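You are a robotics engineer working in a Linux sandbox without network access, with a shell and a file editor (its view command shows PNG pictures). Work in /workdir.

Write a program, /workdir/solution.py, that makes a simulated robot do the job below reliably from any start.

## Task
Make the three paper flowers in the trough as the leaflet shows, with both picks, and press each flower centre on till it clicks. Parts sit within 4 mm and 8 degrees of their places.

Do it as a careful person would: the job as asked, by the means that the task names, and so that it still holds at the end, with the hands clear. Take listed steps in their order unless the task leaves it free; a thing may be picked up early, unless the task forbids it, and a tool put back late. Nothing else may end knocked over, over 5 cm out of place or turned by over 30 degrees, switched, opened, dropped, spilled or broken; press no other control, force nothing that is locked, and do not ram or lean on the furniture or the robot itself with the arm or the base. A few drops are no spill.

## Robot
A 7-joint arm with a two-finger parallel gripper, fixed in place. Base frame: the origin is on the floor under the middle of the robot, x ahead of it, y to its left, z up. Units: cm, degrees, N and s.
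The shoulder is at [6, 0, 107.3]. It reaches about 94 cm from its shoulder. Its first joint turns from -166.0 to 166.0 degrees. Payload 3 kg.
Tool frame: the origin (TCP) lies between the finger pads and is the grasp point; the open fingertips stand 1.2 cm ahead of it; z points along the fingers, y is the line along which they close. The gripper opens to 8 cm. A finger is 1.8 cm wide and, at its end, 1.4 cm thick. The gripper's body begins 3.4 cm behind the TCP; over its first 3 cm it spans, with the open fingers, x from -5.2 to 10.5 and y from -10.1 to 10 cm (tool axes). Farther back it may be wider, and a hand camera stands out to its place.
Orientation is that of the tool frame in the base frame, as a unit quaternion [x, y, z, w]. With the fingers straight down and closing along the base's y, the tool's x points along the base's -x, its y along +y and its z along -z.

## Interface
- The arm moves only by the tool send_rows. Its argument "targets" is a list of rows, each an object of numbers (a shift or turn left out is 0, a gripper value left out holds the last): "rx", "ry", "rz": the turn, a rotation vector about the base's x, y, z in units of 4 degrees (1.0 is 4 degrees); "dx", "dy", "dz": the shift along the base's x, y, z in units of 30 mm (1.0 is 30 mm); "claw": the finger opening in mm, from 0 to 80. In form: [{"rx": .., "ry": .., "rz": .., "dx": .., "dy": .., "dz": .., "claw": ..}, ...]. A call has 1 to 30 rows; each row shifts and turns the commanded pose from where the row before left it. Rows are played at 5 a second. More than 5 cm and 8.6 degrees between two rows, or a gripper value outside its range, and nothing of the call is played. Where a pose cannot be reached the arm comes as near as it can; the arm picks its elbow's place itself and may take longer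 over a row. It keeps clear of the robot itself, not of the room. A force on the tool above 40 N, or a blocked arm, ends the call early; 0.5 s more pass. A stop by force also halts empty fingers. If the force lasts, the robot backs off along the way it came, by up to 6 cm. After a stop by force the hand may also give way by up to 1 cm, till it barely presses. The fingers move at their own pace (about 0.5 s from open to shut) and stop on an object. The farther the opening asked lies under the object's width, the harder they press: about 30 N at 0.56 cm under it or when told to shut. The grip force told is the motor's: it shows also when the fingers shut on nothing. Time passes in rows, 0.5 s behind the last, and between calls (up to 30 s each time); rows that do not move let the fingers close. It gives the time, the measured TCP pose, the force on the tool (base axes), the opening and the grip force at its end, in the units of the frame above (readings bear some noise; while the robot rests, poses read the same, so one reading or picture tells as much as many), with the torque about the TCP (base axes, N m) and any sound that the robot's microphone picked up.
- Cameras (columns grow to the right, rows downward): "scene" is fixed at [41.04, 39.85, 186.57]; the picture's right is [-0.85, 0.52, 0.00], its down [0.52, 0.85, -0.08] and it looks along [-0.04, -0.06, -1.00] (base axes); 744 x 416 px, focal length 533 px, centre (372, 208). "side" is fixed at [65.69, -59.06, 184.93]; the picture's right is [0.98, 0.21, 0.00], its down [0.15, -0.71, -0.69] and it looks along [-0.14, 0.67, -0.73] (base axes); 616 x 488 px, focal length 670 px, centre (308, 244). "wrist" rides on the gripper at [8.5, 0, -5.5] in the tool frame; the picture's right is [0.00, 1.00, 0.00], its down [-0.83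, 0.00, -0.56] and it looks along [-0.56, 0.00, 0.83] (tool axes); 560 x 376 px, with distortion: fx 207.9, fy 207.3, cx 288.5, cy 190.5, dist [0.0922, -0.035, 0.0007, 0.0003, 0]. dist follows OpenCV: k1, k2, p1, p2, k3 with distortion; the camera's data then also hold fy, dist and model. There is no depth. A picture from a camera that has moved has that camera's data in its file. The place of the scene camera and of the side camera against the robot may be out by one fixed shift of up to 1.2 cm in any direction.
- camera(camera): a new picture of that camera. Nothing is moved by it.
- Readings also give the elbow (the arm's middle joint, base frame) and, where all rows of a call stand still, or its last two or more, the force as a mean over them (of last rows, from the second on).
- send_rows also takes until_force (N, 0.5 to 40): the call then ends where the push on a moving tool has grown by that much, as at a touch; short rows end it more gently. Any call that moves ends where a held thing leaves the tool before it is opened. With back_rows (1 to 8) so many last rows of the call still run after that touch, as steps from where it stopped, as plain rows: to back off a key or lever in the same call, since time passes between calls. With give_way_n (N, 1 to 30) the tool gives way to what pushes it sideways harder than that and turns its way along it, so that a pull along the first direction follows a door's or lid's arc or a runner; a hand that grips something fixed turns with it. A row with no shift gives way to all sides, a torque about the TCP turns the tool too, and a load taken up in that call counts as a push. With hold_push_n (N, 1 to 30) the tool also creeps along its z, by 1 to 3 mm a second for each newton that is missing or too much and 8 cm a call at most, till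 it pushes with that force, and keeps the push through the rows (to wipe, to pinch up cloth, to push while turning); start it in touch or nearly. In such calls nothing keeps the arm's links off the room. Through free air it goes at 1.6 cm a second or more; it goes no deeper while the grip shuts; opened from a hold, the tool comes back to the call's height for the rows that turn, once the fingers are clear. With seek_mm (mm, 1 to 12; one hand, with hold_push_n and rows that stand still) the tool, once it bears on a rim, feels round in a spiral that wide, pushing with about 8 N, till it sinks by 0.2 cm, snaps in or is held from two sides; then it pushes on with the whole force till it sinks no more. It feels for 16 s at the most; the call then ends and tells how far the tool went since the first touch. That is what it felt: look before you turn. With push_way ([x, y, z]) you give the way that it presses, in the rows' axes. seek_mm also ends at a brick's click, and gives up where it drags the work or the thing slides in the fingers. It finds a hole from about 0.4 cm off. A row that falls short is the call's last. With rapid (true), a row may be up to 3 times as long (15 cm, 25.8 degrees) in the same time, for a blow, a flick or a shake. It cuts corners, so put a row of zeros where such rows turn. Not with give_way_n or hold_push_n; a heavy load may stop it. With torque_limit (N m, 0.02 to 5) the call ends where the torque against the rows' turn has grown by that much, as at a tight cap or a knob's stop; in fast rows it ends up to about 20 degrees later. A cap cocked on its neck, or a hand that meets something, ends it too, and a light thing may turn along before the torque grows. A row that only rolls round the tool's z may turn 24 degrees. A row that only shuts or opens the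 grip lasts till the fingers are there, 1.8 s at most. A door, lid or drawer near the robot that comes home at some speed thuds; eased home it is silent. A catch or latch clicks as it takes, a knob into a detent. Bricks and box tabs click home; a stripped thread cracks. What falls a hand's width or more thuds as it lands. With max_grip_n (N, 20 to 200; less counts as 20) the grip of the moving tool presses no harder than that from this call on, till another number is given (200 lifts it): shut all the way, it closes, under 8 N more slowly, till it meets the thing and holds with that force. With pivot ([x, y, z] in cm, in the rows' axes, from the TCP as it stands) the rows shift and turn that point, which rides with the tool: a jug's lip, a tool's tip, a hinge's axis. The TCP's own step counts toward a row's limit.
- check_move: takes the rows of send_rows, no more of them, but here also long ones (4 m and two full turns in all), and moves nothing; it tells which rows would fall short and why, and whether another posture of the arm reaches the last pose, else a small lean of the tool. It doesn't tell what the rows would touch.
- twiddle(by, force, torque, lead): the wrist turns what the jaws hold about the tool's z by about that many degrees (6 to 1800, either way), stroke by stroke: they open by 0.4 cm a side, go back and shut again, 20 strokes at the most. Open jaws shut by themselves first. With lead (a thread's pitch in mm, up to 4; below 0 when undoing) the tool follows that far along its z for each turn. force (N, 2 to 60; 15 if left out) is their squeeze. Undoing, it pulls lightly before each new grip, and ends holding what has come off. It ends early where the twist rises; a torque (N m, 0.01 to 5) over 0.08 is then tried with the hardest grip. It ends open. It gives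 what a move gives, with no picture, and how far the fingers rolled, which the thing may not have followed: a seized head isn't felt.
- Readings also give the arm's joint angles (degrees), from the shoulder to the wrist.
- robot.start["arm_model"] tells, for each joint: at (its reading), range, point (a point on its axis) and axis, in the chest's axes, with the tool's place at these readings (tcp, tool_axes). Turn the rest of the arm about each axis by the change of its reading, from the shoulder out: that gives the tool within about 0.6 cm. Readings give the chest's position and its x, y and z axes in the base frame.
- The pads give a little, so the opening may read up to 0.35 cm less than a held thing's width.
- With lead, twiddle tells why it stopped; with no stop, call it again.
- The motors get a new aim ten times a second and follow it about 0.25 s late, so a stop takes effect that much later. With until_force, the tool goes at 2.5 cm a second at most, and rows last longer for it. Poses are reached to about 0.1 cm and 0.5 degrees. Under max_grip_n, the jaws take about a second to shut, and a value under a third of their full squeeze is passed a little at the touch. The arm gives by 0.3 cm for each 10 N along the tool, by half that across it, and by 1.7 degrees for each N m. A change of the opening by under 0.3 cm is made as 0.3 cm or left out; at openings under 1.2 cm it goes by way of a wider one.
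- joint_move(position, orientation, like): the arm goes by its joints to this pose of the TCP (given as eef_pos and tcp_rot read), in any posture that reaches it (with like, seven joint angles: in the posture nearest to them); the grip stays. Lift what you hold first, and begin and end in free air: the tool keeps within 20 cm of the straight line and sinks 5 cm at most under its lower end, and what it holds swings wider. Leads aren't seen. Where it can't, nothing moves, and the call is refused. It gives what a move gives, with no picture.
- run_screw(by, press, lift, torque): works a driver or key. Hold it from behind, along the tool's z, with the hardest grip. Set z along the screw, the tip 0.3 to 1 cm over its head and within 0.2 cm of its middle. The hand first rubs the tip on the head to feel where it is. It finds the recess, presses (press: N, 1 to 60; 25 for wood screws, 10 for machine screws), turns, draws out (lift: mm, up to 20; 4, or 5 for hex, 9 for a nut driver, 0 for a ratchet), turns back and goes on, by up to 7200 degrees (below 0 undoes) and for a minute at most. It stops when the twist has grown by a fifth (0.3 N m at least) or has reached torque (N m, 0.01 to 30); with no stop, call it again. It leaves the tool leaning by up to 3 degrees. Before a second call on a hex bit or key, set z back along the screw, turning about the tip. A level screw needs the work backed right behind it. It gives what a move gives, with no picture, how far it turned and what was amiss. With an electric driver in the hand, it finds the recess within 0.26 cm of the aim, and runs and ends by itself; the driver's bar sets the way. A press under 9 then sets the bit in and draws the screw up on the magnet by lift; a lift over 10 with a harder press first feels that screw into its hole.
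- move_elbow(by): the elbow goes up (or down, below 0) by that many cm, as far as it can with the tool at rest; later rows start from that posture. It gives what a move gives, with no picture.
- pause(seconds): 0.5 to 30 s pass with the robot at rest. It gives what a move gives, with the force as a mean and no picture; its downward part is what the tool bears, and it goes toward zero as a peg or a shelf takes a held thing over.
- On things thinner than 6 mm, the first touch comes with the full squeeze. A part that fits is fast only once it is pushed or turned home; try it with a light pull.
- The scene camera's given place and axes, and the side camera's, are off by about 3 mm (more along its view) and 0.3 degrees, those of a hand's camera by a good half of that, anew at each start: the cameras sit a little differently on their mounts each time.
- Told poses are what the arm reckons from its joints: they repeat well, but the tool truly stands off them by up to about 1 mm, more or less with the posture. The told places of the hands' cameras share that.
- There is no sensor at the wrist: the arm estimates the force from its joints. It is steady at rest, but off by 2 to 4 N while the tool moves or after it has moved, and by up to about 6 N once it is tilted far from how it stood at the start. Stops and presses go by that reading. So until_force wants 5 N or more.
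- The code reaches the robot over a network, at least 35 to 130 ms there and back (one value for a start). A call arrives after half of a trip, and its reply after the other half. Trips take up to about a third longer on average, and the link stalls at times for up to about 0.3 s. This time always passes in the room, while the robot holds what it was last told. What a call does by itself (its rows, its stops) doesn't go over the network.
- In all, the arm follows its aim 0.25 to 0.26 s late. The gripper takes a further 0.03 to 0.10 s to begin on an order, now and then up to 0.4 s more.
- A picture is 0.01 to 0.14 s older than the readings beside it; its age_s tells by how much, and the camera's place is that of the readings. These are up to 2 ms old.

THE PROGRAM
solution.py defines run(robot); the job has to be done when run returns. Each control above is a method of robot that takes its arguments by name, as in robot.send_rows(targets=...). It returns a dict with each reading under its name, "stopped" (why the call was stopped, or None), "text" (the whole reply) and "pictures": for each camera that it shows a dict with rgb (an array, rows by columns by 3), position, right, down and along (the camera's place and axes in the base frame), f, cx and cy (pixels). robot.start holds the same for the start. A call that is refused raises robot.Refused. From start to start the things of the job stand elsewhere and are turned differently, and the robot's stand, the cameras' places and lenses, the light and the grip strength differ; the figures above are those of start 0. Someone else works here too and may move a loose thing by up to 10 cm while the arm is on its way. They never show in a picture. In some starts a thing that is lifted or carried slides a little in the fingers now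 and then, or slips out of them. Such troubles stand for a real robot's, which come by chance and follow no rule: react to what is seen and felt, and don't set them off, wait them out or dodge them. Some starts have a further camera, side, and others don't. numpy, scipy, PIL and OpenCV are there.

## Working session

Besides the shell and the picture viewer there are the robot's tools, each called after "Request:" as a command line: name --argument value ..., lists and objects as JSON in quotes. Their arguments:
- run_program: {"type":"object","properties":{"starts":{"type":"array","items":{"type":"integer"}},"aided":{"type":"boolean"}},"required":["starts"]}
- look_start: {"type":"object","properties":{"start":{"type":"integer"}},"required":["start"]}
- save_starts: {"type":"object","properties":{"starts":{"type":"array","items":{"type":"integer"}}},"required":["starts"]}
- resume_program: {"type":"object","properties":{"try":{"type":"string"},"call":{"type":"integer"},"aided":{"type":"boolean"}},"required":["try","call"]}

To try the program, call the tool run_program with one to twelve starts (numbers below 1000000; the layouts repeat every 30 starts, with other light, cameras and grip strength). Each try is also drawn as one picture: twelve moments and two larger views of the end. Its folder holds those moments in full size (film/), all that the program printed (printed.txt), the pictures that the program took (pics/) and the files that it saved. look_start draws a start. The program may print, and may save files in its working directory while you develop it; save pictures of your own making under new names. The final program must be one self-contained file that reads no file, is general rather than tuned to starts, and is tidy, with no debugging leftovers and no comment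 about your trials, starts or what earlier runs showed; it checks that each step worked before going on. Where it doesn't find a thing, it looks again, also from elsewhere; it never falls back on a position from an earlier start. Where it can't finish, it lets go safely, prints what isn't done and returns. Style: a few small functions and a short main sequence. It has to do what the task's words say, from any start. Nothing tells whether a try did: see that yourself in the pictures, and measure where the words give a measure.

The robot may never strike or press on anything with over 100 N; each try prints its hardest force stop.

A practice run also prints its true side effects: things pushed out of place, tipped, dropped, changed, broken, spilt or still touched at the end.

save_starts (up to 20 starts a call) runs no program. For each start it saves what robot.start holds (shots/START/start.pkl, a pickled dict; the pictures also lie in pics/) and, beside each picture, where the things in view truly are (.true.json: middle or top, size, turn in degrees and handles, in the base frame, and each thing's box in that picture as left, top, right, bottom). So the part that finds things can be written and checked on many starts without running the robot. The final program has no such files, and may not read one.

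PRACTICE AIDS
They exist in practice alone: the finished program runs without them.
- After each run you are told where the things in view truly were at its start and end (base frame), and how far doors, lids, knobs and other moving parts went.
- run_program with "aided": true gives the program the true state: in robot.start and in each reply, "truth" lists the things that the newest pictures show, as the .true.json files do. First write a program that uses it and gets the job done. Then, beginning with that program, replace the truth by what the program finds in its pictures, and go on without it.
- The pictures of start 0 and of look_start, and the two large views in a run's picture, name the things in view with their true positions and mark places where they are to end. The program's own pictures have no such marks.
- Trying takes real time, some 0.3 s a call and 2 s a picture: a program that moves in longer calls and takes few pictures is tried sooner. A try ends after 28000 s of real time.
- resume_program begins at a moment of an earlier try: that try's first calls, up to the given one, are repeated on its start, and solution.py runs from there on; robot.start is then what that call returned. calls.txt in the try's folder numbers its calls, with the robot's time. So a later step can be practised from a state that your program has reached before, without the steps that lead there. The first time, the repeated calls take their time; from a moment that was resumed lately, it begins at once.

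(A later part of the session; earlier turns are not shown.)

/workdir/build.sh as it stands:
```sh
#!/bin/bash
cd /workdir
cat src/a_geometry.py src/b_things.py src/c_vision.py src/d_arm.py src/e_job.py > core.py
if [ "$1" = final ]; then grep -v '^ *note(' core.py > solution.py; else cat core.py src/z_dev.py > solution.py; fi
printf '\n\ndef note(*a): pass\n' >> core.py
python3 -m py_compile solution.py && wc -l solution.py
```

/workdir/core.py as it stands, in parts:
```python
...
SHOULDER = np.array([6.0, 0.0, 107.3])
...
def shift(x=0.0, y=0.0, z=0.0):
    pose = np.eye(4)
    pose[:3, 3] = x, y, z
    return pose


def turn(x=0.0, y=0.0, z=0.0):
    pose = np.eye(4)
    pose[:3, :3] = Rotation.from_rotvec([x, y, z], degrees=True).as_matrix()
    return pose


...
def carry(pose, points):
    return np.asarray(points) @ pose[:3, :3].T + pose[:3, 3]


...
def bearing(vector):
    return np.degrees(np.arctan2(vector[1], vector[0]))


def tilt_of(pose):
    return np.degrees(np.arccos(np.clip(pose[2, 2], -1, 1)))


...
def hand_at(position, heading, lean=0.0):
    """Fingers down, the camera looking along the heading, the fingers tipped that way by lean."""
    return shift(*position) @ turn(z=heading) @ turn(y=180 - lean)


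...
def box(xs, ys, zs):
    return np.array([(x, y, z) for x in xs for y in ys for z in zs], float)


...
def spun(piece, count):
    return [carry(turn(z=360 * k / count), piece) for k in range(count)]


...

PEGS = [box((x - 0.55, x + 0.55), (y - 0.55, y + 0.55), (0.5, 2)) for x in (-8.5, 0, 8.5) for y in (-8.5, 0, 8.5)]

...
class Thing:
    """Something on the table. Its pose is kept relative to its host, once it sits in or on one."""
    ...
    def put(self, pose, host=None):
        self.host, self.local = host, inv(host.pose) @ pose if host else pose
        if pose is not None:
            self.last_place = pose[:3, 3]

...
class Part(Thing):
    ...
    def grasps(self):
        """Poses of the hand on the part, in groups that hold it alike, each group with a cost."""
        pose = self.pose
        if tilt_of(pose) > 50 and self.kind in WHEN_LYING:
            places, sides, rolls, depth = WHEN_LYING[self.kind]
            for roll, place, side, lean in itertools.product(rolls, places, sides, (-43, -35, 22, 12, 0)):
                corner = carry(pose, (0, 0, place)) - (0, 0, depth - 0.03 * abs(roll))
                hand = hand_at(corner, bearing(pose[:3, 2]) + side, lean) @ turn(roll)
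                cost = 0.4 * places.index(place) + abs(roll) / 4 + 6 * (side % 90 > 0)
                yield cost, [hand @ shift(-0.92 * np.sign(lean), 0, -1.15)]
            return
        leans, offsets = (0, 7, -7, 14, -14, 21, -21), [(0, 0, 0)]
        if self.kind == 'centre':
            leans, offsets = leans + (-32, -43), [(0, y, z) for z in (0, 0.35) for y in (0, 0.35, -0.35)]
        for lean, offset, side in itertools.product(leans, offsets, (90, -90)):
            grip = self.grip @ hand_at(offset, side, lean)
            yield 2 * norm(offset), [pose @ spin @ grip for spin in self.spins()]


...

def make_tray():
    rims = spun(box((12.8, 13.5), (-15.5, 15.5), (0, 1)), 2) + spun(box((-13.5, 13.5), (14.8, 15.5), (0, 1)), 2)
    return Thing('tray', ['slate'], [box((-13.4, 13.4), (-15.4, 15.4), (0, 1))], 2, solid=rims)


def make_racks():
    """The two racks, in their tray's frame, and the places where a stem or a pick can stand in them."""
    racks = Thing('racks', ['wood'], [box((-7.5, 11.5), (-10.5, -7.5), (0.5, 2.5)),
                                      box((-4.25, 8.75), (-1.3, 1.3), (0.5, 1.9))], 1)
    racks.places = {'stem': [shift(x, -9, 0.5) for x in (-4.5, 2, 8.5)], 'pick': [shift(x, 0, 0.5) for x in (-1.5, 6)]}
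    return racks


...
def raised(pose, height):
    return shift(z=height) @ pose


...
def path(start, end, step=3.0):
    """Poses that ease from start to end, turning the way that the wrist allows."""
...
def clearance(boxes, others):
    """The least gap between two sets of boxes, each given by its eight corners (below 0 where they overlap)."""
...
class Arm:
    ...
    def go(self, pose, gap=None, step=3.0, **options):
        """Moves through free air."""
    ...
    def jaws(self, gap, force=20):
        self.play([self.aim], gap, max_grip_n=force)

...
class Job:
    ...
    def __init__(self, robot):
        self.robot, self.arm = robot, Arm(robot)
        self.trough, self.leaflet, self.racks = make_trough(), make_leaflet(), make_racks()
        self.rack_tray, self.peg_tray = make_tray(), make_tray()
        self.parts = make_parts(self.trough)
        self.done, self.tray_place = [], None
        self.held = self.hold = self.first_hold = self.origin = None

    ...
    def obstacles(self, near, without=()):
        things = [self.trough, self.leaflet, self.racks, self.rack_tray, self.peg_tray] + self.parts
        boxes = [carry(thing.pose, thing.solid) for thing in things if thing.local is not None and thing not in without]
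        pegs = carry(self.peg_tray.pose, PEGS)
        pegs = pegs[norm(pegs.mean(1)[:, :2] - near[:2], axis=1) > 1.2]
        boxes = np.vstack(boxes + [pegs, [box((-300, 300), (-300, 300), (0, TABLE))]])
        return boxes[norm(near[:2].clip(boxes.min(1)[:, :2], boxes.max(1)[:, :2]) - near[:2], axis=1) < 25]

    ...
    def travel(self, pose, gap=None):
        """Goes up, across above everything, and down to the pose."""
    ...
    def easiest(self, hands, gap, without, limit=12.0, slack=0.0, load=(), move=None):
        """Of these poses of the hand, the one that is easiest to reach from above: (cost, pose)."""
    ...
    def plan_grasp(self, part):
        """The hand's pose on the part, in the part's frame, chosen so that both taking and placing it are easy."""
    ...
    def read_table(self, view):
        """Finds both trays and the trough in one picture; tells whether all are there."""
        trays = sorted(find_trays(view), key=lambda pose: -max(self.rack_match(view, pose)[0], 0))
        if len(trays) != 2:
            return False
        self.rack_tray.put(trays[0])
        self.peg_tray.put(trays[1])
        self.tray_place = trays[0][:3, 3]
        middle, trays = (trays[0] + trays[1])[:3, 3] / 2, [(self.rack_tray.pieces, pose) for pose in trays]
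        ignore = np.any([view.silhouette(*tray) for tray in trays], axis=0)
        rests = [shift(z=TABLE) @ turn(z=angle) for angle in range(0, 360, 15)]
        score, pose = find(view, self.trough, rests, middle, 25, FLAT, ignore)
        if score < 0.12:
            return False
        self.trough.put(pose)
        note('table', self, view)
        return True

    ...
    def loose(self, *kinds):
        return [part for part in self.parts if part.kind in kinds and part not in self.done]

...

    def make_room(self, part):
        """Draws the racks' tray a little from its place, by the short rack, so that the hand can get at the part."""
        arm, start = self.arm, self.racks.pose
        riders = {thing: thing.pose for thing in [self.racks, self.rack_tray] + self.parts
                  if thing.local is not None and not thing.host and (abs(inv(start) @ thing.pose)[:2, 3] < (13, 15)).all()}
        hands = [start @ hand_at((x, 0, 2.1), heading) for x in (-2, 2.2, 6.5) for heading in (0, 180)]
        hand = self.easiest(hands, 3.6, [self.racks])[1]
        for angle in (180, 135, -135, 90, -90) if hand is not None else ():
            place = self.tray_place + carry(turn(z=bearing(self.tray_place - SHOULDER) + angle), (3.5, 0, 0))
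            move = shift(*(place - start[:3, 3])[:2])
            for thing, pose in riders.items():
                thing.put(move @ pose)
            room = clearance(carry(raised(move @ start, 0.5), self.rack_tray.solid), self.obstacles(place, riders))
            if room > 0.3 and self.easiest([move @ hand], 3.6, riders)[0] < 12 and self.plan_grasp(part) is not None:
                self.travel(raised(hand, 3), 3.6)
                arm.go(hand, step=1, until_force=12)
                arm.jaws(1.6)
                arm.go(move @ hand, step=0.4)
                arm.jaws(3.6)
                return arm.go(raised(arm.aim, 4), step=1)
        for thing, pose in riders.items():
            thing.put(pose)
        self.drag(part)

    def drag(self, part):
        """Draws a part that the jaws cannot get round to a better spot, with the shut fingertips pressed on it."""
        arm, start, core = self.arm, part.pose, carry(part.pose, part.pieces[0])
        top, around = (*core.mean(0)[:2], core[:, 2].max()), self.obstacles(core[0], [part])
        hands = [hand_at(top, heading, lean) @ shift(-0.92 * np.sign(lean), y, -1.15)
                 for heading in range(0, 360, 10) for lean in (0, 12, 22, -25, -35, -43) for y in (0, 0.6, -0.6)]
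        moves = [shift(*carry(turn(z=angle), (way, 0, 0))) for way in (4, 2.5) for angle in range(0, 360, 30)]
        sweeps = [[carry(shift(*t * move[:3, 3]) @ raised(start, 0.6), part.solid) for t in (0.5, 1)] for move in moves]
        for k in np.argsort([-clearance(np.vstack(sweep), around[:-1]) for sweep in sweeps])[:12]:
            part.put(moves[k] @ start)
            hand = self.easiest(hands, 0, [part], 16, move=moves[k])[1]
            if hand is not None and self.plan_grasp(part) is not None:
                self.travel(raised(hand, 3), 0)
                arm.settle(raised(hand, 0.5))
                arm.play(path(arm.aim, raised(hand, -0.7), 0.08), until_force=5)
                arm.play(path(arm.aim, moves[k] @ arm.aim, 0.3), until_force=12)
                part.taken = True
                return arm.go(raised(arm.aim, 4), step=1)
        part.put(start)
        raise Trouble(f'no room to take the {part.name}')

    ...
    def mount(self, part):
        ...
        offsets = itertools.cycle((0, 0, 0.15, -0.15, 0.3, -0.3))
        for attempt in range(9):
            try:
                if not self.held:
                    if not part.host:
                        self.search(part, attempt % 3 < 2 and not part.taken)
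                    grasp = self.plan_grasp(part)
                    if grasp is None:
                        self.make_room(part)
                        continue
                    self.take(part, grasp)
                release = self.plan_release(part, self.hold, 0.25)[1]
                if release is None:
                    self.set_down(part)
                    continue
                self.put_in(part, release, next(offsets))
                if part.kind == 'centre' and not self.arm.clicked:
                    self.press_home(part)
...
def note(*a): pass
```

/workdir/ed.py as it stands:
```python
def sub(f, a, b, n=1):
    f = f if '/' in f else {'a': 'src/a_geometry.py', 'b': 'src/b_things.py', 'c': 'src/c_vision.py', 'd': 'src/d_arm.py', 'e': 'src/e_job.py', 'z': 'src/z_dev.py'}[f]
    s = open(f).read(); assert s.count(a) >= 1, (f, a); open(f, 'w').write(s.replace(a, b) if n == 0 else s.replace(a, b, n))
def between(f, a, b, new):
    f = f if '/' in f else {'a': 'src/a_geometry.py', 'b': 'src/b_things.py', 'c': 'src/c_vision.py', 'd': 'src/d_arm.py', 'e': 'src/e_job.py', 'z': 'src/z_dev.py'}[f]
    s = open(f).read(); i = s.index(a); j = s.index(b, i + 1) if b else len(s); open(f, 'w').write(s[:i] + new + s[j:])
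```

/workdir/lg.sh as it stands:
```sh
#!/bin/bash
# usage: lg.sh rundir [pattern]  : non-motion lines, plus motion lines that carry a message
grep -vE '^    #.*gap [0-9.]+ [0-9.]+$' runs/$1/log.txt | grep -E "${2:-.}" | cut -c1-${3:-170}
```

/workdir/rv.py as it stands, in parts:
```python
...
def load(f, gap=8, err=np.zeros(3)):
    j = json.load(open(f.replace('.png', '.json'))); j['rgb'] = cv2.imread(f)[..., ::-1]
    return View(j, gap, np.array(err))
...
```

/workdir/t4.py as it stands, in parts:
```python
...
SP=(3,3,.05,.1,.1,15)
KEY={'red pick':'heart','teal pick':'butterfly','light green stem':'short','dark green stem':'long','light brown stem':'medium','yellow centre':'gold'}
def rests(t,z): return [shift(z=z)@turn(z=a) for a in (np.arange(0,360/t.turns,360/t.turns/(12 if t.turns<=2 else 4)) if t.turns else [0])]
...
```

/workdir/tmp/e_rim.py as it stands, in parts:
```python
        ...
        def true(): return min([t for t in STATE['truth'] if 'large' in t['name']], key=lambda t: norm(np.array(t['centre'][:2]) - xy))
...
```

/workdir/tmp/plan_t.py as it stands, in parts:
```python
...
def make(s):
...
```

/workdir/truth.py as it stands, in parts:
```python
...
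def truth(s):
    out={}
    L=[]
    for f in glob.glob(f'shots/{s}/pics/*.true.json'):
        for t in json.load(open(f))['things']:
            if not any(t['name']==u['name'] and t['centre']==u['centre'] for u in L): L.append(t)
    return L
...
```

View /workdir/tmp/v.png

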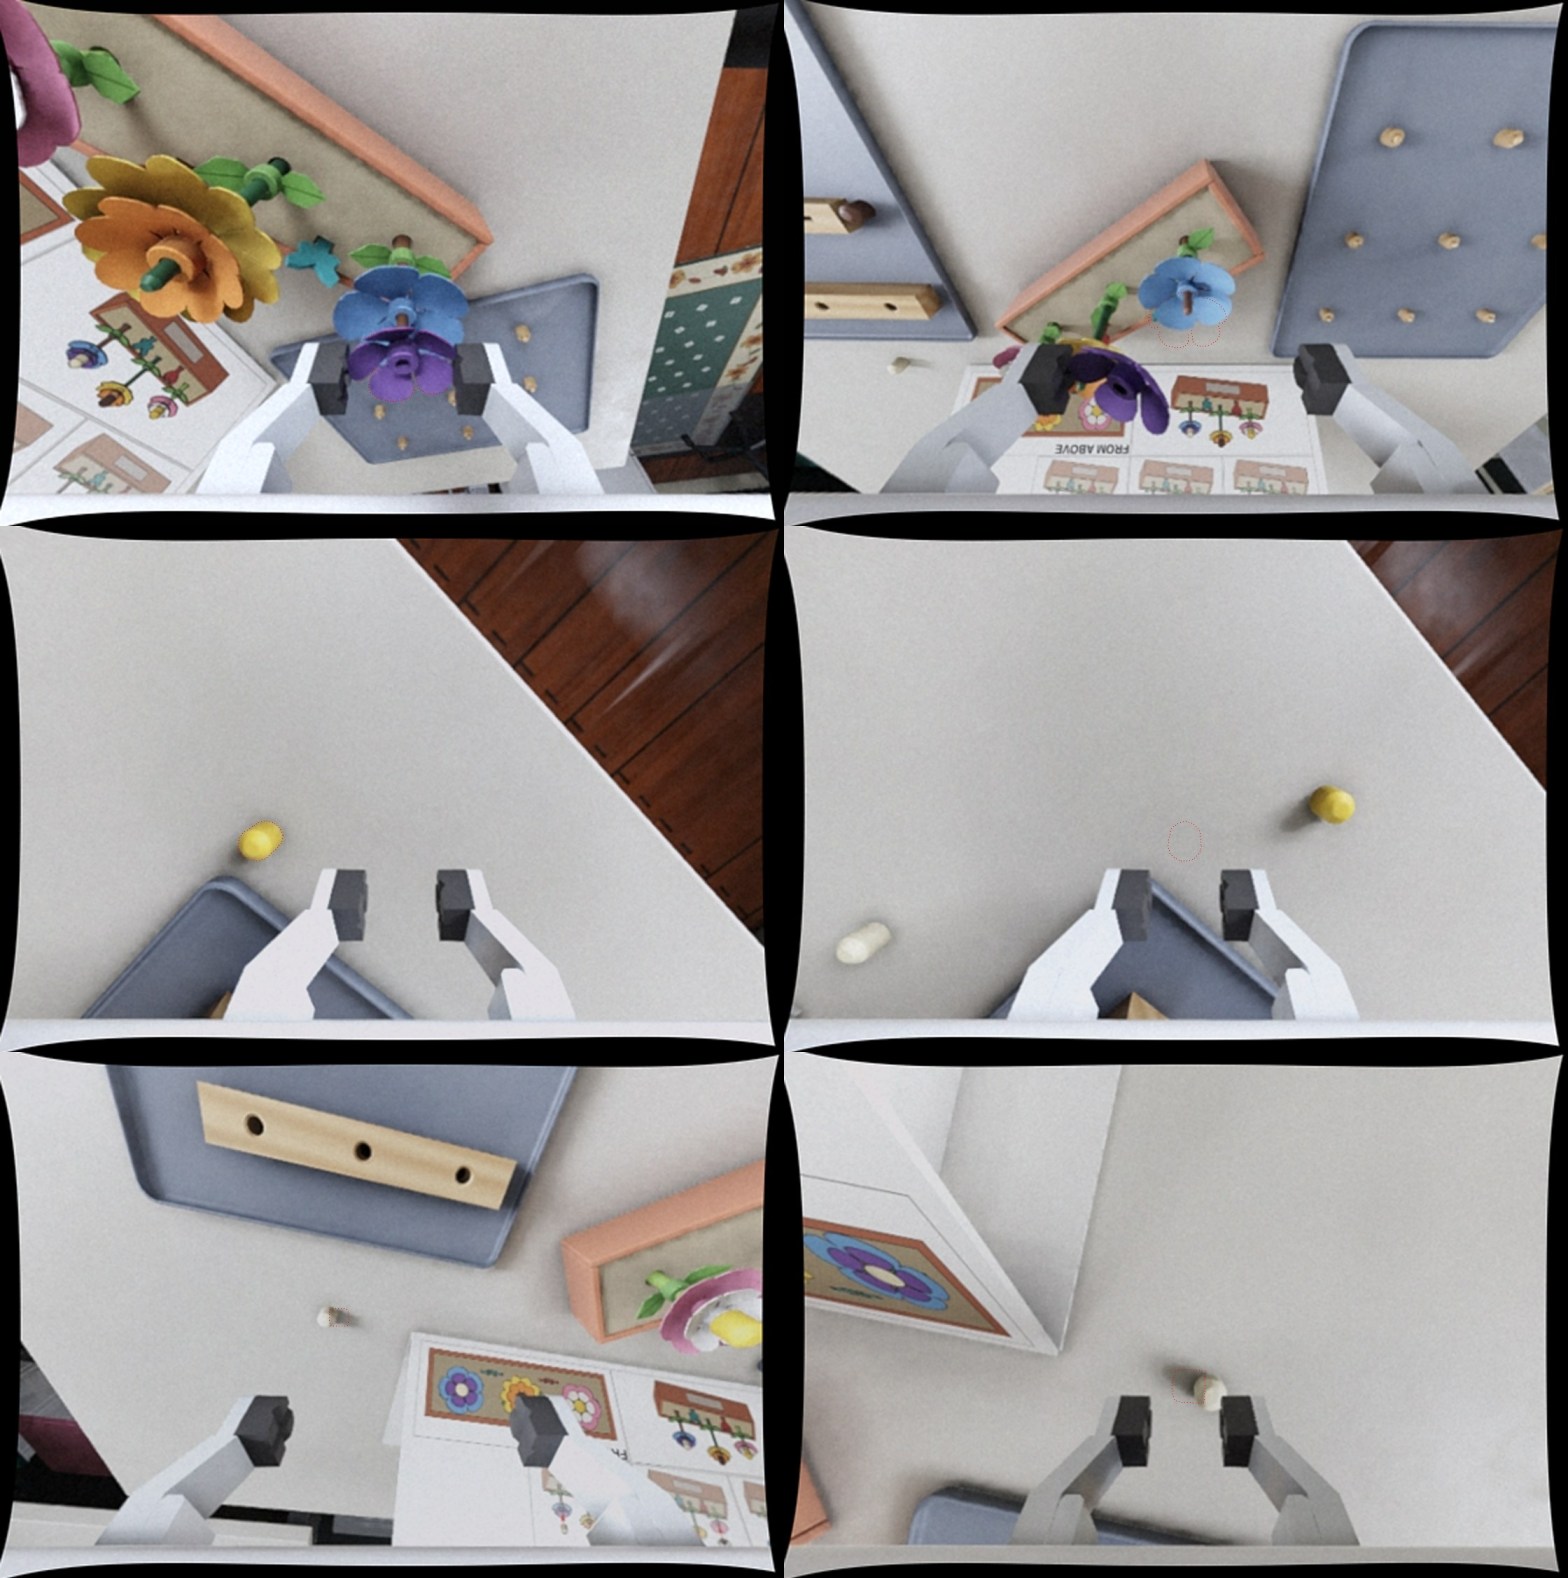

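```bash
cd /workdir; n=$(grep -n 'PLAN light green stem' runs/039_start68/log.txt | head -1 | cut -d: -f1); sed -n "$((n+12)),$((n+125))p" runs/039_start68/log.txt | grep -v 'base trough\|^miss' | cut -c1-180 | grep -E 'stopped|check|TROUBLE|rest|PLAN|held|close' | head -40; echo; ./lg.sh 039_start68 'brown centre|TROUBLE' 150 | grep -v found | tail -24;  echo; ./lg.sh 039_start87 'brown centre|TROUBLE' 150 | grep -v found | head -12
```

```text
 p46 held light green stem 0.98 [0.07 0.03 6.38] change [-0.01 -0.    0.  ] [-0.01 -0.13  0.02] | err [-0.04 -0.03  0.02] yaw 0.0 true tilt 0
 p47 held light green stem 0.95 [0.12 0.01 6.38] change [ 0.05 -0.02  0.01] [ 0.17  0.52 -0.17] | err [-0.03 -0.04  0.07] yaw 0.0 true tilt 0
 p48 held light green stem 0.94 [0.12 0.01 6.38] change [-0.  0.  0.] [-0.   -0.03  0.03] | err [-0.   -0.01  0.07] yaw -0.0 true tilt 0
 p49 check light green stem 0.65 [53.39 35.29 77.68] yaw -154.4 tilt 2.3 | err [-0.33 -0.24  0.57] yaw 0.0 true tilt 0
TROUBLE the light green stem is not down
#177 PLAN light green stem 0.18 heading 71 lean 2
 p50 close light green stem 0.69 [53.26 35.23 77.68] yaw -154.6 tilt 2.3 | err [-0.49 -0.27  0.57] yaw 0.0 true tilt 0
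 p51 close light green stem 0.80 [53.55 35.35 77.16] yaw -155.0 tilt 0.3 | err [-0.07 -0.03  0.06] yaw 0.0 true tilt 0
 p52 rest light green stem 0.95 [ 0.06 -0.09  6.42] change [ 0.11 -0.09  0.  ] | err [-0.02 -0.12  0.06] yaw -0.0 true tilt 1
 p53 held light green stem 0.96 [-0.05 -0.07  6.42] change [-0.11  0.02 -0.  ] [-0.14 -1.1  -0.09] | err [-0.01 -0.05  0.11] yaw -0.0 true tilt 0
 p54 held light green stem 0.96 [ 0.01 -0.07  6.43] change [ 0.06 -0.    0.02] [-0.03  0.57  0.08] | err [-0.06 -0.1   0.06] yaw -0.0 true tilt 1
 p55 held light green stem 0.95 [-0.04 -0.07  6.42] change [-0.05 -0.   -0.01] [ 0.03 -0.44 -0.09] | err [-0.02 -0.04  0.06] yaw -0.0 true tilt 1
 p56 held light green stem 0.97 [-0.02 -0.07  6.43] change [0.02 0.   0.  ] [-0.03  0.22  0.07] | err [-0.02 -0.08  0.08] yaw -0.0 true tilt 1
 p57 held light green stem 0.98 [-0.01 -0.06  6.43] change [0.   0.01 0.  ] [-0.08  0.04  0.04] | err [-0.05 -0.13  0.1 ] yaw -0.0 true tilt 1
 p58 check light green stem 0.50 [53.38 35.26 78.15] yaw -154.1 tilt 4.3 | err [-0.49 -0.34  1.03] yaw 0.0 true tilt 0
TROUBLE the light green stem is not down
#209 PLAN light green stem 0.43 heading 56 lean 4
 p59 close light green stem 0.60 [53.   35.33 78.15] yaw -155.2 tilt 4.5 | err [-0.9  -0.23  1.03] yaw -0.0 true tilt 0
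 p60 close light green stem 0.65 [53.52 35.4  77.29] yaw -155.2 tilt 0.5 | err [-0.04  0.01  0.19] yaw 0.0 true tilt 0
 p61 rest light green stem 0.70 [-0.08 -0.04  6.37] change [-0.01 -0.04 -0.  ] | err [-0.03  0.03  0.19] yaw -0.0 true tilt 0
 p62 held light green stem 0.94 [-0.08 -0.02  6.58] change [-0.    0.02  0.21] [-0.25 -0.03 -0.04] | err [-0.04  0.06  0.05] yaw -0.0 true tilt 0
 p63 held light green stem 0.97 [-0.02 -0.03  6.59] change [ 0.05 -0.01  0.02] [0.02 0.52 0.02] | err [-0.02  0.06 -0.01] yaw 0.0 true tilt 0
 p64 held light green stem 0.93 [-0.   -0.02  6.6 ] change [0.02 0.   0.  ] [-0.    0.2  -0.04] | err [-0.02  0.01  0.11] yaw -0.0 true tilt 0
 p65 check light green stem 0.67 [53.4  35.29 77.2 ] yaw -154.4 tilt 0.5 | err [-0.14 -0.13  0.1 ] yaw 0.0 true tilt 0

TROUBLE the light green stem is not down
TROUBLE the light green stem is not down
 p172 close brown centre 0.56 [60.09 26.72 76.32] yaw 170.0 tilt 90.0 
#654 PLAN brown centre 18.97 heading 170 lean 12
 p173 close brown centre 0.42 [59.88 26.79 76.32] yaw 170.4 tilt 90.0 
 p174 close brown centre 0.48 [59.9  26.78 76.31] yaw 172.1 tilt 89.9 
 p175 rest brown centre 0.04 [0.91 0.7  1.  ] change [ 0.03 -0.    0.  ] 
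TROUBLE the jaws missed the brown centre
 p176 held brown centre 0.00 [0.88 0.7  1.01] change [ 0.   -0.    0.01] [ 0.01 -0.   -0.03] 
 p180 close brown centre 0.45 [63.68 23.78 75.56] yaw 4.0 tilt 0.1 
 p184 close brown centre 0.44 [64.47 24.9  76.1 ] yaw -37.0 tilt 90.0 
 p188 close brown centre 0.53 [63.73 23.82 75.44] yaw -0.3 tilt 0.1 
#710 PLAN brown centre 2.28 heading 45 lean 0
 p189 close brown centre 0.70 [63.74 23.91 75.44] yaw -0.7 tilt 0.0 
 p190 close brown centre 0.57 [63.74 23.89 75.46] yaw -1.1 tilt 0.1 
 p191 rest brown centre 0.55 [-0.39 -0.    1.81] change [-0.04 -0.   -0.  ] 
 p192 held brown centre 0.72 [-0.35 -0.    1.77] change [-0.   -0.   -0.04] [0.03 0.   0.21] 
 p193 held brown centre 0.77 [-0.35  0.01  1.79] change [0.   0.02 0.02] [-0.19 -0.   -0.44] 
 p194 held brown centre 0.76 [-0.35  0.    1.78] change [-0.   -0.01 -0.  ] [0.11 0.   0.22] 
 p195 held brown centre 0.71 [-0.35 -0.    1.77] change [-0.   -0.   -0.01] [ 0.04 -0.    0.15] 
 p196 held brown centre 0.76 [-0.35 -0.    1.78] change [0.   0.   0.01] [-0.03  0.    0.  ] 
 p197 held brown centre 0.70 [-0.35 -0.    1.78] change [ 0. -0.  0.] [ 0.03 -0.    0.05] 
 p198 check brown centre 0.68 [46.68 32.07 88.08] yaw -154.0 tilt 0.4 
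sits brown centre -0.12 1.2

 p154 close brown centre 0.83 [75.51 30.52 75.51] yaw -1.4 tilt 0.1 
#600 PLAN brown centre 2.49 heading 59 lean 0
 p155 close brown centre 0.49 [75.55 30.53 75.51] yaw -1.8 tilt 0.1 
 p156 close brown centre 0.24 [75.54 30.56 75.47] yaw -2.1 tilt 0.1 
TROUBLE the brown centre is no longer where it was
 p161 close brown centre 0.83 [78.31 29.44 75.51] yaw -0.7 tilt 0.1 
#638 PLAN brown centre 3.04 heading 59 lean 7
 p162 close brown centre 0.68 [78.37 29.46 75.51] yaw -0.4 tilt 0.1 
 p163 close brown centre 0.57 [78.37 29.45 75.52] yaw -0.3 tilt 0.1 
 p164 rest brown centre 0.23 [-0.04  0.    1.83] change [-0.26  0.    0.  ] 
 p165 held brown centre 0.79 [ 0.22 -0.01  1.75] change [-0.   -0.01 -0.08] [ 0.07  0.01 -0.04] 
 p166 held brown centre 0.83 [ 0.22 -0.    1.75] change [-0.  0.  0.] [-0.03  0.   -0.04] 
```

```bash
cd /workdir; n=$(grep -n 'PLAN brown centre' runs/039_start104/log.txt | head -1 | cut -d: -f1); sed -n "$((n)),$((n+150))p" runs/039_start104/log.txt | grep -v 'base trough' | cut -c1-170 | grep -E 'stopped|check|TROUBLE|rest|PLAN|held|close|stem|snap' | cut -c1-150| head -48; echo;  ./lg.sh 039_start62 'red pick|TROUBLE|stopped' 170 | head -24
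```

```text
#596 PLAN brown centre 18.38 heading 78 lean 22
 p159 close brown centre 0.93 [57.78 31.9  75.72] yaw -104.9 tilt 89.5 
 p160 close brown centre 0.93 [57.79 31.9  75.7 ] yaw -106.0 tilt 89.2 
 p161 rest brown centre 0.79 [ 0.68 -0.71  0.62] change [-0.07 -0.01 -0.  ] 
 p165 close brown centre 0.95 [72.04  9.28 76.23] yaw -130.7 tilt 89.8 
#704 PLAN brown centre 15.27 heading -41 lean 22
 p166 close brown centre 0.84 [72.05  9.24 76.23] yaw -130.5 tilt 89.8 
 p167 close brown centre 0.82 [72.04  9.25 76.24] yaw -131.5 tilt 89.6 
 p168 rest brown centre 0.34 [0.48 0.01 0.83] change [0.42 0.01 0.  ] 
 p172 close brown centre 0.94 [71.86 10.36 75.53] yaw 0.7 tilt 0.2 
#740 PLAN brown centre 1.47 heading 46 lean 0
 p173 close brown centre 0.86 [71.84 10.38 75.53] yaw 0.6 tilt 0.0 
 p174 close brown centre 0.89 [71.93 10.39 75.41] yaw 1.1 tilt 0.1 
 p175 rest brown centre 0.95 [-0.04 -0.    1.82] change [ 0. -0.  0.] 
 p176 held brown centre 0.99 [-0.04  0.    1.83] change [-0.    0.01  0.01] [-0.11 -0.   -0.09] 
 p176 stem dark green stem 0.85 [51.64 44.73 77.09] yaw 143.1 tilt 1.2 | err [-0.04  0.02 -0.01] yaw -0.0 true tilt 0
 p177 held brown centre 0.94 [-0.04 -0.01  1.81] change [ 0.   -0.01 -0.02] [0.18 0.   0.06] 
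 p177 stem dark green stem 0.87 [51.61 44.71 77.01] yaw 143.5 tilt 0.7 | err [ 0.    0.04 -0.09] yaw 0.0 true tilt 0
 p178 held brown centre 0.93 [-0.04 -0.01  1.82] change [-0.    0.    0.01] [-0.01  0.   -0.09] 
 p178 stem dark green stem 0.83 [51.6  44.7  77.02] yaw 143.2 tilt 0.8 | err [-0.02  0.02 -0.08] yaw -0.0 true tilt 0
    #764 t916 n5 [51.59 44.49 90.58] h83 e[0. 0. 0.] F[-1.0, -0.7, 1.1] gap 1.45 27.7 stopped in row 5: the force on the tool changed by as much as wa
TROUBLE the brown centre did not go in
 p179 held brown centre 1.00 [-0.04 -0.01  1.81] change [-0. -0. -0.] [ 0.04  0.   -0.02] 
 p180 held brown centre 0.93 [-0.04  0.    1.82] change [-0.    0.01  0.01] [-0.26 -0.    0.11] 
 p180 stem dark green stem 0.87 [51.6  44.71 77.07] yaw 143.6 tilt 1.2 | err [-0.05 -0.01 -0.03] yaw 0.0 true tilt 0
 p181 held brown centre 0.98 [-0.04 -0.01  1.81] change [ 0.   -0.01 -0.01] [ 0.27  0.   -0.13] 
 p181 stem dark green stem 0.82 [51.59 44.7  77.13] yaw 143.7 tilt 0.2 | err [-0.    0.07  0.03] yaw 0.0 true tilt 0
 p182 held brown centre 1.00 [-0.04 -0.01  1.82] change [0. 0. 0.] [-0.03  0.    0.02] 
 p182 stem dark green stem 0.86 [51.59 44.7  77.  ] yaw 143.3 tilt 1.0 | err [-0.01 -0.   -0.1 ] yaw 0.0 true tilt 0
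 p183 held brown centre 0.96 [-0.04 -0.01  1.81] change [ 0.   -0.   -0.01] [ 0.04  0.   -0.  ] 
 p183 stem dark green stem 0.87 [51.58 44.72 77.03] yaw 143.4 tilt 1.1 | err [-0.03  0.01 -0.08] yaw 0.0 true tilt 0
 p184 held brown centre 0.89 [-0.04 -0.01  1.81] change [ 0.  0. -0.] [-0.03  0.    0.01] 
 p184 stem dark green stem 0.79 [51.58 44.7  77.03] yaw 143.4 tilt 1.1 | err [-0.03 -0.02 -0.08] yaw -0.0 true tilt 0
    #780 t933 n5 [51.56 44.34 90.61] h83 e[0. 0. 0.] F[0.1, -1.6, 2.0] gap 1.45 28.1 stopped in row 5: the force on the tool changed by as much as was
TROUBLE the brown centre did not go in
 p185 held brown centre 0.91 [-0.04 -0.    1.8 ] change [-0.    0.   -0.01] [-0.08 -0.    0.04] 
 p186 held brown centre 1.00 [-0.04 -0.    1.81] change [-0.    0.    0.01] [-0.05 -0.    0.02] 
 p186 stem dark green stem 0.84 [51.6  44.72 77.08] yaw 143.6 tilt 1.0 | err [-0.05  0.04 -0.02] yaw -0.0 true tilt 0
 p187 held brown centre 0.91 [-0.04 -0.    1.8 ] change [ 0.   -0.   -0.01] [0.06 0.   0.  ] 
 p187 stem dark green stem 0.83 [51.58 44.7  77.01] yaw 143.5 tilt 0.6 | err [-0.03  0.04 -0.09] yaw 0.0 true tilt 0
 p188 held brown centre 0.96 [-0.04 -0.    1.8 ] change [ 0.    0.   -0.01] [-0.03  0.   -0.08] 
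 p188 stem dark green stem 0.84 [51.57 44.7  77.01] yaw 143.7 tilt 0.6 | err [-0.03  0.04 -0.09] yaw -0.0 true tilt 0

 p5 found red pick 0.61 [68.78 16.34 75.46] yaw 130.2 tilt 0.0 | err [ 0.08 -0.16  0.02] yaw 0.2 true tilt 0
#10 PLAN red pick 0.10 heading 40 lean 0
 p6 close red pick 0.90 [68.75 16.37 75.46] yaw 130.3 tilt 0.2 | err [ 0.05 -0.12  0.02] yaw 0.3 true tilt 0
 p7 close red pick 0.93 [68.69 16.37 75.55] yaw 130.6 tilt 0.2 | err [-0.   -0.12  0.11] yaw 0.6 true tilt 0
 p8 rest red pick 1.00 [ 0.03 -0.04  5.53] change [ 0.12 -0.04  0.  ] | err [-0.07 -0.21  0.01] yaw 0.4 true tilt 0
 p9 held red pick 0.98 [-0.03 -0.04  5.54] change [-0.06 -0.01  0.  ] [ 0.12 -0.7   0.15] | err [ 0.04 -0.08  0.14] yaw -0.3 true tilt 0
 p10 held red pick 1.00 [-0.05 -0.56  5.67] change [-0.02 -0.51  0.13] [ 5.88 -0.18 -0.51] | err [ 0.05 -0.1   0.14] yaw 0.3 true tilt 6
 p11 held red pick 1.00 [-0.05 -0.57  5.67] change [ 0.   -0.01 -0.  ] [ 0.14 -0.01  0.13] | err [-0.   -0.13  0.07] yaw 0.8 true tilt 1
    #33 t42 n9 [50.5  41.3  83.75] h76 e[0. 0. 0.] F[0.5, -0.3, -0.1] gap 2.46 18.0 stopped in row 8: the force on the tool changed by as much as was asked; the commanded
TROUBLE the red pick did not go in
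 p12 held red pick 0.99 [-0.   -0.55  5.67] change [0.04 0.02 0.01] [-0.17  0.55 -0.36] | err [-0.01 -0.11  0.13] yaw 0.7 true tilt 2
 p13 held red pick 0.98 [ 0.   -0.55  5.67] change [ 0.01 -0.01  0.  ] [ 0.08  0.1  -0.11] | err [ 0.01 -0.07  0.02] yaw 0.3 true tilt 1
 p14 held red pick 0.98 [ 0.   -1.92  5.72] change [-0.   -1.36  0.05] [15.99  0.05 -0.34] | err [ 0.04 -0.14  0.11] yaw 0.8 true tilt 17
 p15 held red pick 0.98 [-0.   -1.93  5.71] change [-0.   -0.01 -0.01] [ 0.24 -0.09  0.14] | err [ 0.09 -0.14  0.13] yaw 0.9 true tilt 1
 p16 held red pick 0.98 [-0.   -1.93  5.71] change [ 0. -0. -0.] [ 0.01  0.03 -0.05] | err [ 0.03 -0.13  0.08] yaw 0.9 true tilt 1
    #48 t62 n9 [50.87 41.26 84.22] h75 e[0. 0. 0.] F[-0.8, 0.1, -0.5] gap 2.34 17.2 stopped in row 7: the force on the tool changed by as much as was asked; the commanded
TROUBLE the red pick did not go in
 p17 held red pick 0.99 [-0.07 -1.87  5.71] change [-0.07  0.06 -0.  ] [-0.66 -0.69 -0.11] | err [ 0.04 -0.15  0.09] yaw 0.2 true tilt 1
 p18 held red pick 0.99 [-0.06 -1.87  5.71] change [ 0.  0. -0.] [-0.01  0.13 -0.32] | err [ 0.07 -0.06  0.07] yaw 0.0 true tilt 1
 p19 held red pick 0.99 [-0.06 -1.87  5.71] change [ 0. -0. -0.] [-0.   -0.07  0.28] | err [ 0.09 -0.15  0.09] yaw 0.3 true tilt 1
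    #60 t77 n9 [50.9  41.38 85.59] h75 e[0. 0. 0.] F[-0.6, -0.1, -1.3] gap 2.34 16.8 stopped in row 5: the force on the tool changed by as much as was asked; the commande
TROUBLE the red pick did not go in
 p20 held red pick 0.97 [ 0.05 -1.87  5.69] change [ 0.11  0.01 -0.02] [-0.07  1.21  0.05] | err [ 0.03 -0.16  0.02] yaw 0.2 true tilt 2
 p21 held red pick 0.97 [ 0.05 -1.86  5.69] change [ 0.  0. -0.] [ 0.01  0.08 -0.19] | err [-0.01 -0.07  0.1 ] yaw 0.4 true tilt 1
```

```bash
cd /workdir; cat > tmp/p40.py <<'E'
import sys; sys.path.insert(0,'.')
from ed import *
# trays know their handles and their first place
between('b','def make_tray():','def make_racks','''def make_tray(*handles):
    """The handles are spots at which the jaws can take a rack or a peg to draw the tray."""
    rims = spun(box((12.8, 13.5), (-15.5, 15.5), (0, 1)), 2) + spun(box((-13.5, 13.5), (14.8, 15.5), (0, 1)), 2)
    tray = Thing('tray', ['slate'], [box((-13.4, 13.4), (-15.4, 15.4), (0, 1))], 2, solid=rims)
    tray.handles, tray.home = [hand_at((x, y, 2.1), heading) for x, y in handles for heading in (0, 180)], None
    return tray


''')
sub('e','''        self.rack_tray, self.peg_tray = make_tray(), make_tray()
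''','''        self.rack_tray, self.peg_tray = make_tray((-2, 0), (2.2, 0), (6.5, 0)), make_tray((0, -8.5), (0, 8.5))
''')
sub('e','self.done, self.tray_place = [], None','self.done = []')
sub('e','''        self.rack_tray.put(trays[0])
        self.peg_tray.put(trays[1])
        self.tray_place = trays[0][:3, 3]
''','''        for tray, pose in zip((self.rack_tray, self.peg_tray), trays):
            tray.put(pose)
            tray.home = pose[:3, 3]
''')
between('e','    def make_room','    def drag','''    def draw_tray(self, part):
        """Draws the tray next to the part a little from its place, if the hand can then get at the part."""
        tray = min(self.rack_tray, self.peg_tray, key=lambda tray: norm((tray.pose - part.pose)[:3, 3]))
        arm, start = self.arm, tray.pose
        riders = {thing: thing.pose for thing in [tray, self.racks] + self.loose() if thing.local is not None
                  and not thing.host and (abs(inv(start) @ thing.pose)[:2, 3] < (13, 15)).all()}
        hand = self.easiest([start @ handle for handle in tray.handles], 3.6, [self.racks])[1]
        for way, angle in itertools.product((4, 2.5), (180, 140, -140, 90, -90)) if hand is not None else ():
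            place = tray.home + carry(turn(z=bearing(tray.home - SHOULDER) + angle), (way, 0, 0))
            move = shift(*(place - start[:3, 3])[:2])
            for thing, pose in riders.items():
                thing.put(move @ pose)
            room = clearance(carry(raised(tray.pose, 0.5), tray.solid), self.obstacles(place, riders))
            note('draw', way, angle, round(room, 1))
            if room > 0.3 and self.easiest([move @ hand], 3.6, riders)[0] < 12 and self.plan_grasp(part) is not None:
                self.travel(raised(hand, 3), 3.6)
                arm.go(hand, step=1, until_force=12)
                arm.jaws(0)
                arm.go(move @ hand, step=0.4)
                arm.jaws(3.6)
                arm.go(raised(arm.aim, 4), step=1)
                return True
        for thing, pose in riders.items():
            thing.put(pose)
        return False

''')
sub('e','''                        self.make_room(part)
''','''                        if not self.draw_tray(part):
                            self.drag(part)
''')
sub('e','''        return [part for part in self.parts if part.kind in kinds and part not in self.done]''',
'''        return [part for part in self.parts if part.kind in (kinds or [part.kind]) and part not in self.done]''')
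sub('e','''        pegs = carry(self.peg_tray.pose, PEGS)
''','''        pegs = carry(self.peg_tray.pose, PEGS[:0 if self.peg_tray in without else None])
''')
sub('b','''PEGS = [box((x - 0.55, x + 0.55), (y - 0.55, y + 0.55), (0.5, 2)) for x in (-8.5, 0, 8.5) for y in (-8.5, 0, 8.5)]''',
'''PEGS = np.array([box((-0.55, 0.55), (-0.55, 0.55), (0.5, 2)) + (x, y, 0) for x in (-8.5, 0, 8.5) for y in (-8.5, 0, 8.5)])''')
sub('b','''leans, offsets = (0, 7, -7, 14, -14, 21, -21), [(0, 0, 0)]
        if self.kind == 'centre':
            leans, offsets = leans + (-32, -43), [(0, y, z) for z in (0, 0.35) for y in (0, 0.35, -0.35)]''',
'''leans, offsets = (0, 7, -7, 14, -14, 21, -21, 28, -32), [(0, 0, 0)]
        if self.kind == 'stem':
            leans += (35,)
        if self.kind == 'centre':
            leans, offsets = leans + (-43,), [(0, y, z) for z in (0, 0.35) for y in (0, 0.35, -0.35)]''')
E
python3 tmp/p40.py; ./build.sh; python3 - <<'E'
import pickle,json
L=pickle.load(open('/workdir/tmp/lay.pkl','rb')); print(L[0].keys())
t=json.load(open('/workdir/shots/18/pics/000_scene.true.json')); t=t if isinstance(t,list) else t.get('things',t); print([(x['name'],x.get('centre'),x.get('yaw')) for x in t][:20])
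E
cat truth.py | head -30
```

```text
1341 solution.py
dict_keys(['racks', 'trough', 'yellow', 'rect', 'n', 'leaflet'])
[('flower trough', [46.7, 42.1, 77.4], -124.0), ('short stem', [77.9, 30.3, 79.9], -43.0), ('leaf pair', [26.8, 59.4, 76.7], -55.0), ('large petal ring', [33.1, 77.8, 76.9], -45.0), ('small petal ring', [32.8, 65.4, 76.8], -45.0), ('long stem', [82.7, 25.9, 81.4], -43.0), ('leaf pair', [20.8, 65.4, 76.7], -40.0), ('large petal ring', [27.1, 83.8, 76.9], -45.0), ('small petal ring', [26.8, 71.4, 76.8], -45.0), ('medium stem', [73.2, 34.8, 80.6], -43.0), ('leaf pair', [14.7, 71.4, 76.7], -25.0), ('large petal ring', [39.2, 71.7, 76.9], -45.0), ('small petal ring', [20.8, 77.4, 76.8], -45.0), ('heart pick', [74.3, 21.4, 78.3], -43.0), ('butterfly pick', [68.9, 26.5, 78.3], -43.0), ('flower centre', [63.9, 11.9, 76.3], 104.0)]
import json,glob,pickle,numpy as np
def truth(s):
    out={}
    L=[]
    for f in glob.glob(f'shots/{s}/pics/*.true.json'):
        for t in json.load(open(f))['things']:
            if not any(t['name']==u['name'] and t['centre']==u['centre'] for u in L): L.append(t)
    return L
def start(s): return pickle.load(open(f'shots/{s}/start.pkl','rb'))
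if __name__=='__main__':
  for s in range(30):
    L=truth(s); st=start(s)
    tr=[t for t in L if t['name']=='flower trough'][0]
    ls=[t for t in L if t['name']=='long stem']
    print(s,'eef',st['eef_pos'],st['chest position'],'trough',tr['centre'],tr['yaw'],tr['size'],'long',[(t['centre'],t['yaw']) for t in ls],'centres',[(t['centre'],t['tilt']) for t in L if t['name']=='flower centre'], len(L), set(t['name'] for t in L)-{'flower trough','short stem','long stem','medium stem','leaf pair','large petal ring','small petal ring','heart pick','butterfly pick','flower centre'})
```

```bash
cd /workdir; cat > tmp/all_t.py <<'E'
import sys; sys.path.insert(0,'.'); sys.path.insert(0,'tmp')
from plan_t import *
from truth import truth
def stretch(pose):
    away, along = pose[:3, 3] - SHOULDER, pose[:3, 2]
    outward = away * [1, 1, 0] - along * (away[:2] @ along[:2])
    return norm(away - 20.7 * along - 8.8 * outward / norm(outward))
def full(s,out=0):
    job=make(s); T=truth(s); get=lambda n:[t for t in T if t['name']==n]
    def put(p,t,z): p.put(shift(*t['centre'][:2],z)@turn(z=t['yaw']))
    P={p.name:p for p in job.parts}
    for n,m in ('red pick','heart pick'),('teal pick','butterfly pick'),('light green stem','short stem'),('dark green stem','long stem'),('light brown stem','medium stem'): put(P[n],get(m)[0],75.5)
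    for p,t in zip(job.parts[5:8],get('leaf pair')): put(p,t,76.3)
    for p,t in zip(job.parts[8:14],get('large petal ring')+get('small petal ring')): put(p,t,76.3)
    mid=np.mean([p.pose[:2,3] for p in job.parts[5:14]],0); job.peg_tray.put(shift(*mid,75)@turn(z=get('large petal ring')[0]['yaw']))
    if out:
        for t in [job.racks,job.rack_tray,job.peg_tray,job.trough,job.leaflet]+job.parts:
            if t.local is not None: t.put(shift(out*.8,out*.6)@t.pose)
    for t in job.rack_tray,job.peg_tray: t.home=t.pose[:3,3]
    job.arm.reaches=lambda p: max(stretch(p),stretch(raised(p,max(94.5-p[2,3],0))))<71.3
    job.travel=job.arm.go=job.arm.jaws=job.arm.settle=job.arm.play=lambda *a,**k: None
    return job
if __name__=='__main__':
  def note(w,*a):
    if w=='plan': last[:]=['%.0f%s'%(a[1][0],'' if a[1][1] is None else '/%d'%round(180-tilt_of(a[1][1])))]
    elif V: print(w,*a)
  core.note=note; last=[]; V=len(sys.argv)==3
  for s in map(int,sys.argv[2:]):
    job=full(s,float(sys.argv[1])); out=[]; t=time.time()
    for p in job.parts:
        if p.local is not None:
            if job.plan_grasp(p) is None:
                if job.draw_tray(p): out.append('DRAW')
                else:
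                    try: job.drag(p); out.append('DRAG')
                    except Trouble: out.append('FAIL '+p.name)
            out+=last
        p.put(p.base.pose@p.seat,p.base); job.done.append(p)
    print(s,*out,'%.0fs'%(time.time()-t),flush=True)
E
(python3 tmp/all_t.py 0 $(seq 0 14) > tmp/o1.txt 2>&1 & python3 tmp/all_t.py 0 $(seq 15 29) > tmp/o2.txt 2>&1; wait); cat tmp/o1.txt tmp/o2.txt
```

```text
0 0/0 0/0 1/7 0/0 0/0 2/0 0/0 0/0 0/0 0/0 0/0 2/0 2/0 2/0 1/0 DRAW 8/14 4/7 54s
1 0/0 0/0 1/7 0/0 0/0 2/0 0/0 0/0 0/0 1/7 0/0 1/0 2/0 2/0 2/0 2/0 6/21 19s
2 0/0 0/0 0/0 0/0 0/0 1/0 1/0 1/0 1/0 1/0 1/0 2/0 2/0 2/0 2/0 4/14 4/14 21s
3 0/0 0/0 1/7 0/0 0/0 2/0 0/0 1/0 1/0 0/0 1/0 2/0 2/0 2/0 DRAW 14/21 3/0 12/21 17s
4 0/0 0/0 2/21 0/0 1/7 2/0 0/0 1/0 1/0 0/0 1/0 2/0 2/0 2/0 2/0 2/0 2/0 16s
5 0/0 0/0 1/14 0/0 1/7 1/0 0/0 1/7 2/14 8/21 0/0 2/0 2/0 2/0 2/0 2/0 2/0 16s
6 0/0 0/0 0/0 0/0 0/0 2/0 0/0 0/0 0/0 0/0 0/0 1/0 2/0 2/0 3/0 3/0 7/21 21s
7 0/0 0/0 0/0 0/0 0/0 2/0 0/0 0/0 1/7 3/21 1/0 1/0 2/0 2/0 2/0 2/0 2/0 21s
8 0/0 0/0 0/0 0/0 0/0 2/0 0/0 0/0 0/0 0/0 1/0 2/0 2/0 1/0 2/0 3/0 1/0 20s
9 0/0 1/0 2/21 0/0 1/7 1/0 0/0 1/7 0/0 0/0 0/0 2/0 2/0 2/0 2/7 2/0 DRAW 7/21 29s
10 0/0 0/0 3/28 1/7 2/14 2/0 0/0 1/0 1/0 1/7 1/0 2/0 2/0 2/0 1/0 2/0 2/0 15s
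11 0/0 0/0 0/0 0/0 0/0 2/0 0/0 0/0 1/0 1/0 1/0 2/0 2/0 2/0 2/0 4/14 2/0 14s
12 0/0 0/0 0/0 0/0 0/0 1/0 0/0 1/7 0/0 2/7 0/0 2/0 2/0 2/0 2/0 3/0 1/0 20s
13 0/0 0/0 1/7 0/0 0/0 2/0 0/0 1/7 0/0 1/0 1/0 2/0 2/0 2/0 2/0 2/0 9/21 16s
14 0/0 0/0 2/14 0/0 1/7 1/0 0/0 1/0 1/0 3/21 0/0 2/0 2/0 1/0 2/0 2/0 2/0 16s
15 0/0 0/0 1/14 0/0 1/7 2/0 1/0 1/0 1/0 0/0 1/0 2/0 1/0 2/0 2/0 2/0 2/0 16s
16 12/28 0/0 0/0 0/0 3/14 FAIL green leaves 35 FAIL green leaves 35 FAIL green leaves 35 FAIL pink ring 35 1/0 0/0 FAIL white ring 35 8/7 7/7 10/14 1/0 251s
17 0/0 0/0 1/14 0/0 1/7 2/0 0/0 0/0 1/7 3/21 1/0 1/0 2/0 2/0 2/0 2/0 2/0 15s
18 0/0 0/0 2/14 0/0 1/7 2/0 0/0 0/0 5/21 15/32 2/14 1/0 2/0 7/7 2/0 5/0 2/0 13s
19 0/0 0/0 2/21 1/7 1/14 2/0 0/0 0/0 0/0 1/7 1/0 2/0 2/0 2/0 18/21 2/0 2/0 16s
20 0/0 0/0 1/14 0/0 1/7 1/0 0/0 1/7 0/0 1/0 0/0 1/0 2/0 1/0 4/14 3/0 4/21 21s
21 0/0 0/0 0/0 0/0 0/0 2/0 0/0 0/0 0/0 0/0 1/0 1/0 2/0 2/0 FAIL yellow centre 35 2/0 2/0 12s
22 0/0 0/0 0/0 0/0 0/0 1/0 0/0 1/7 0/0 0/0 0/0 1/0 2/0 1/0 2/0 2/0 2/0 18s
23 0/0 0/0 2/21 0/0 1/7 1/0 1/0 1/0 1/0 0/0 1/0 2/0 2/0 2/0 1/0 2/0 2/0 17s
24 1/7 0/0 3/35 1/14 3/21 4/14 0/0 0/0 2/14 4/21 2/7 6/0 2/0 2/0 3/7 2/0 3/7 26s
25 0/0 0/0 3/28 1/14 2/21 1/0 0/0 2/7 2/14 3/21 2/7 2/0 2/0 7/7 3/7 2/0 3/7 26s
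26 0/0 0/0 2/21 1/7 2/14 2/0 0/0 0/0 0/0 1/0 1/0 2/0 2/0 1/0 1/0 2/0 13s
27 0/0 0/0 2/21 0/0 1/7 1/0 0/0 1/7 0/0 0/0 0/0 2/0 2/0 2/0 2/0 2/0 2/0 17s
28 0/0 0/0 1/14 0/0 1/0 1/0 0/0 1/7 1/0 0/0 0/0 2/0 2/0 1/0 4/14 2/0 2/0 19s
29 2/14 0/0 14/35 2/21 4/35 2/0 0/0 0/0 1/0 0/0 1/0 2/0 2/0 2/0 1/0 3/0 1/0 20s
```

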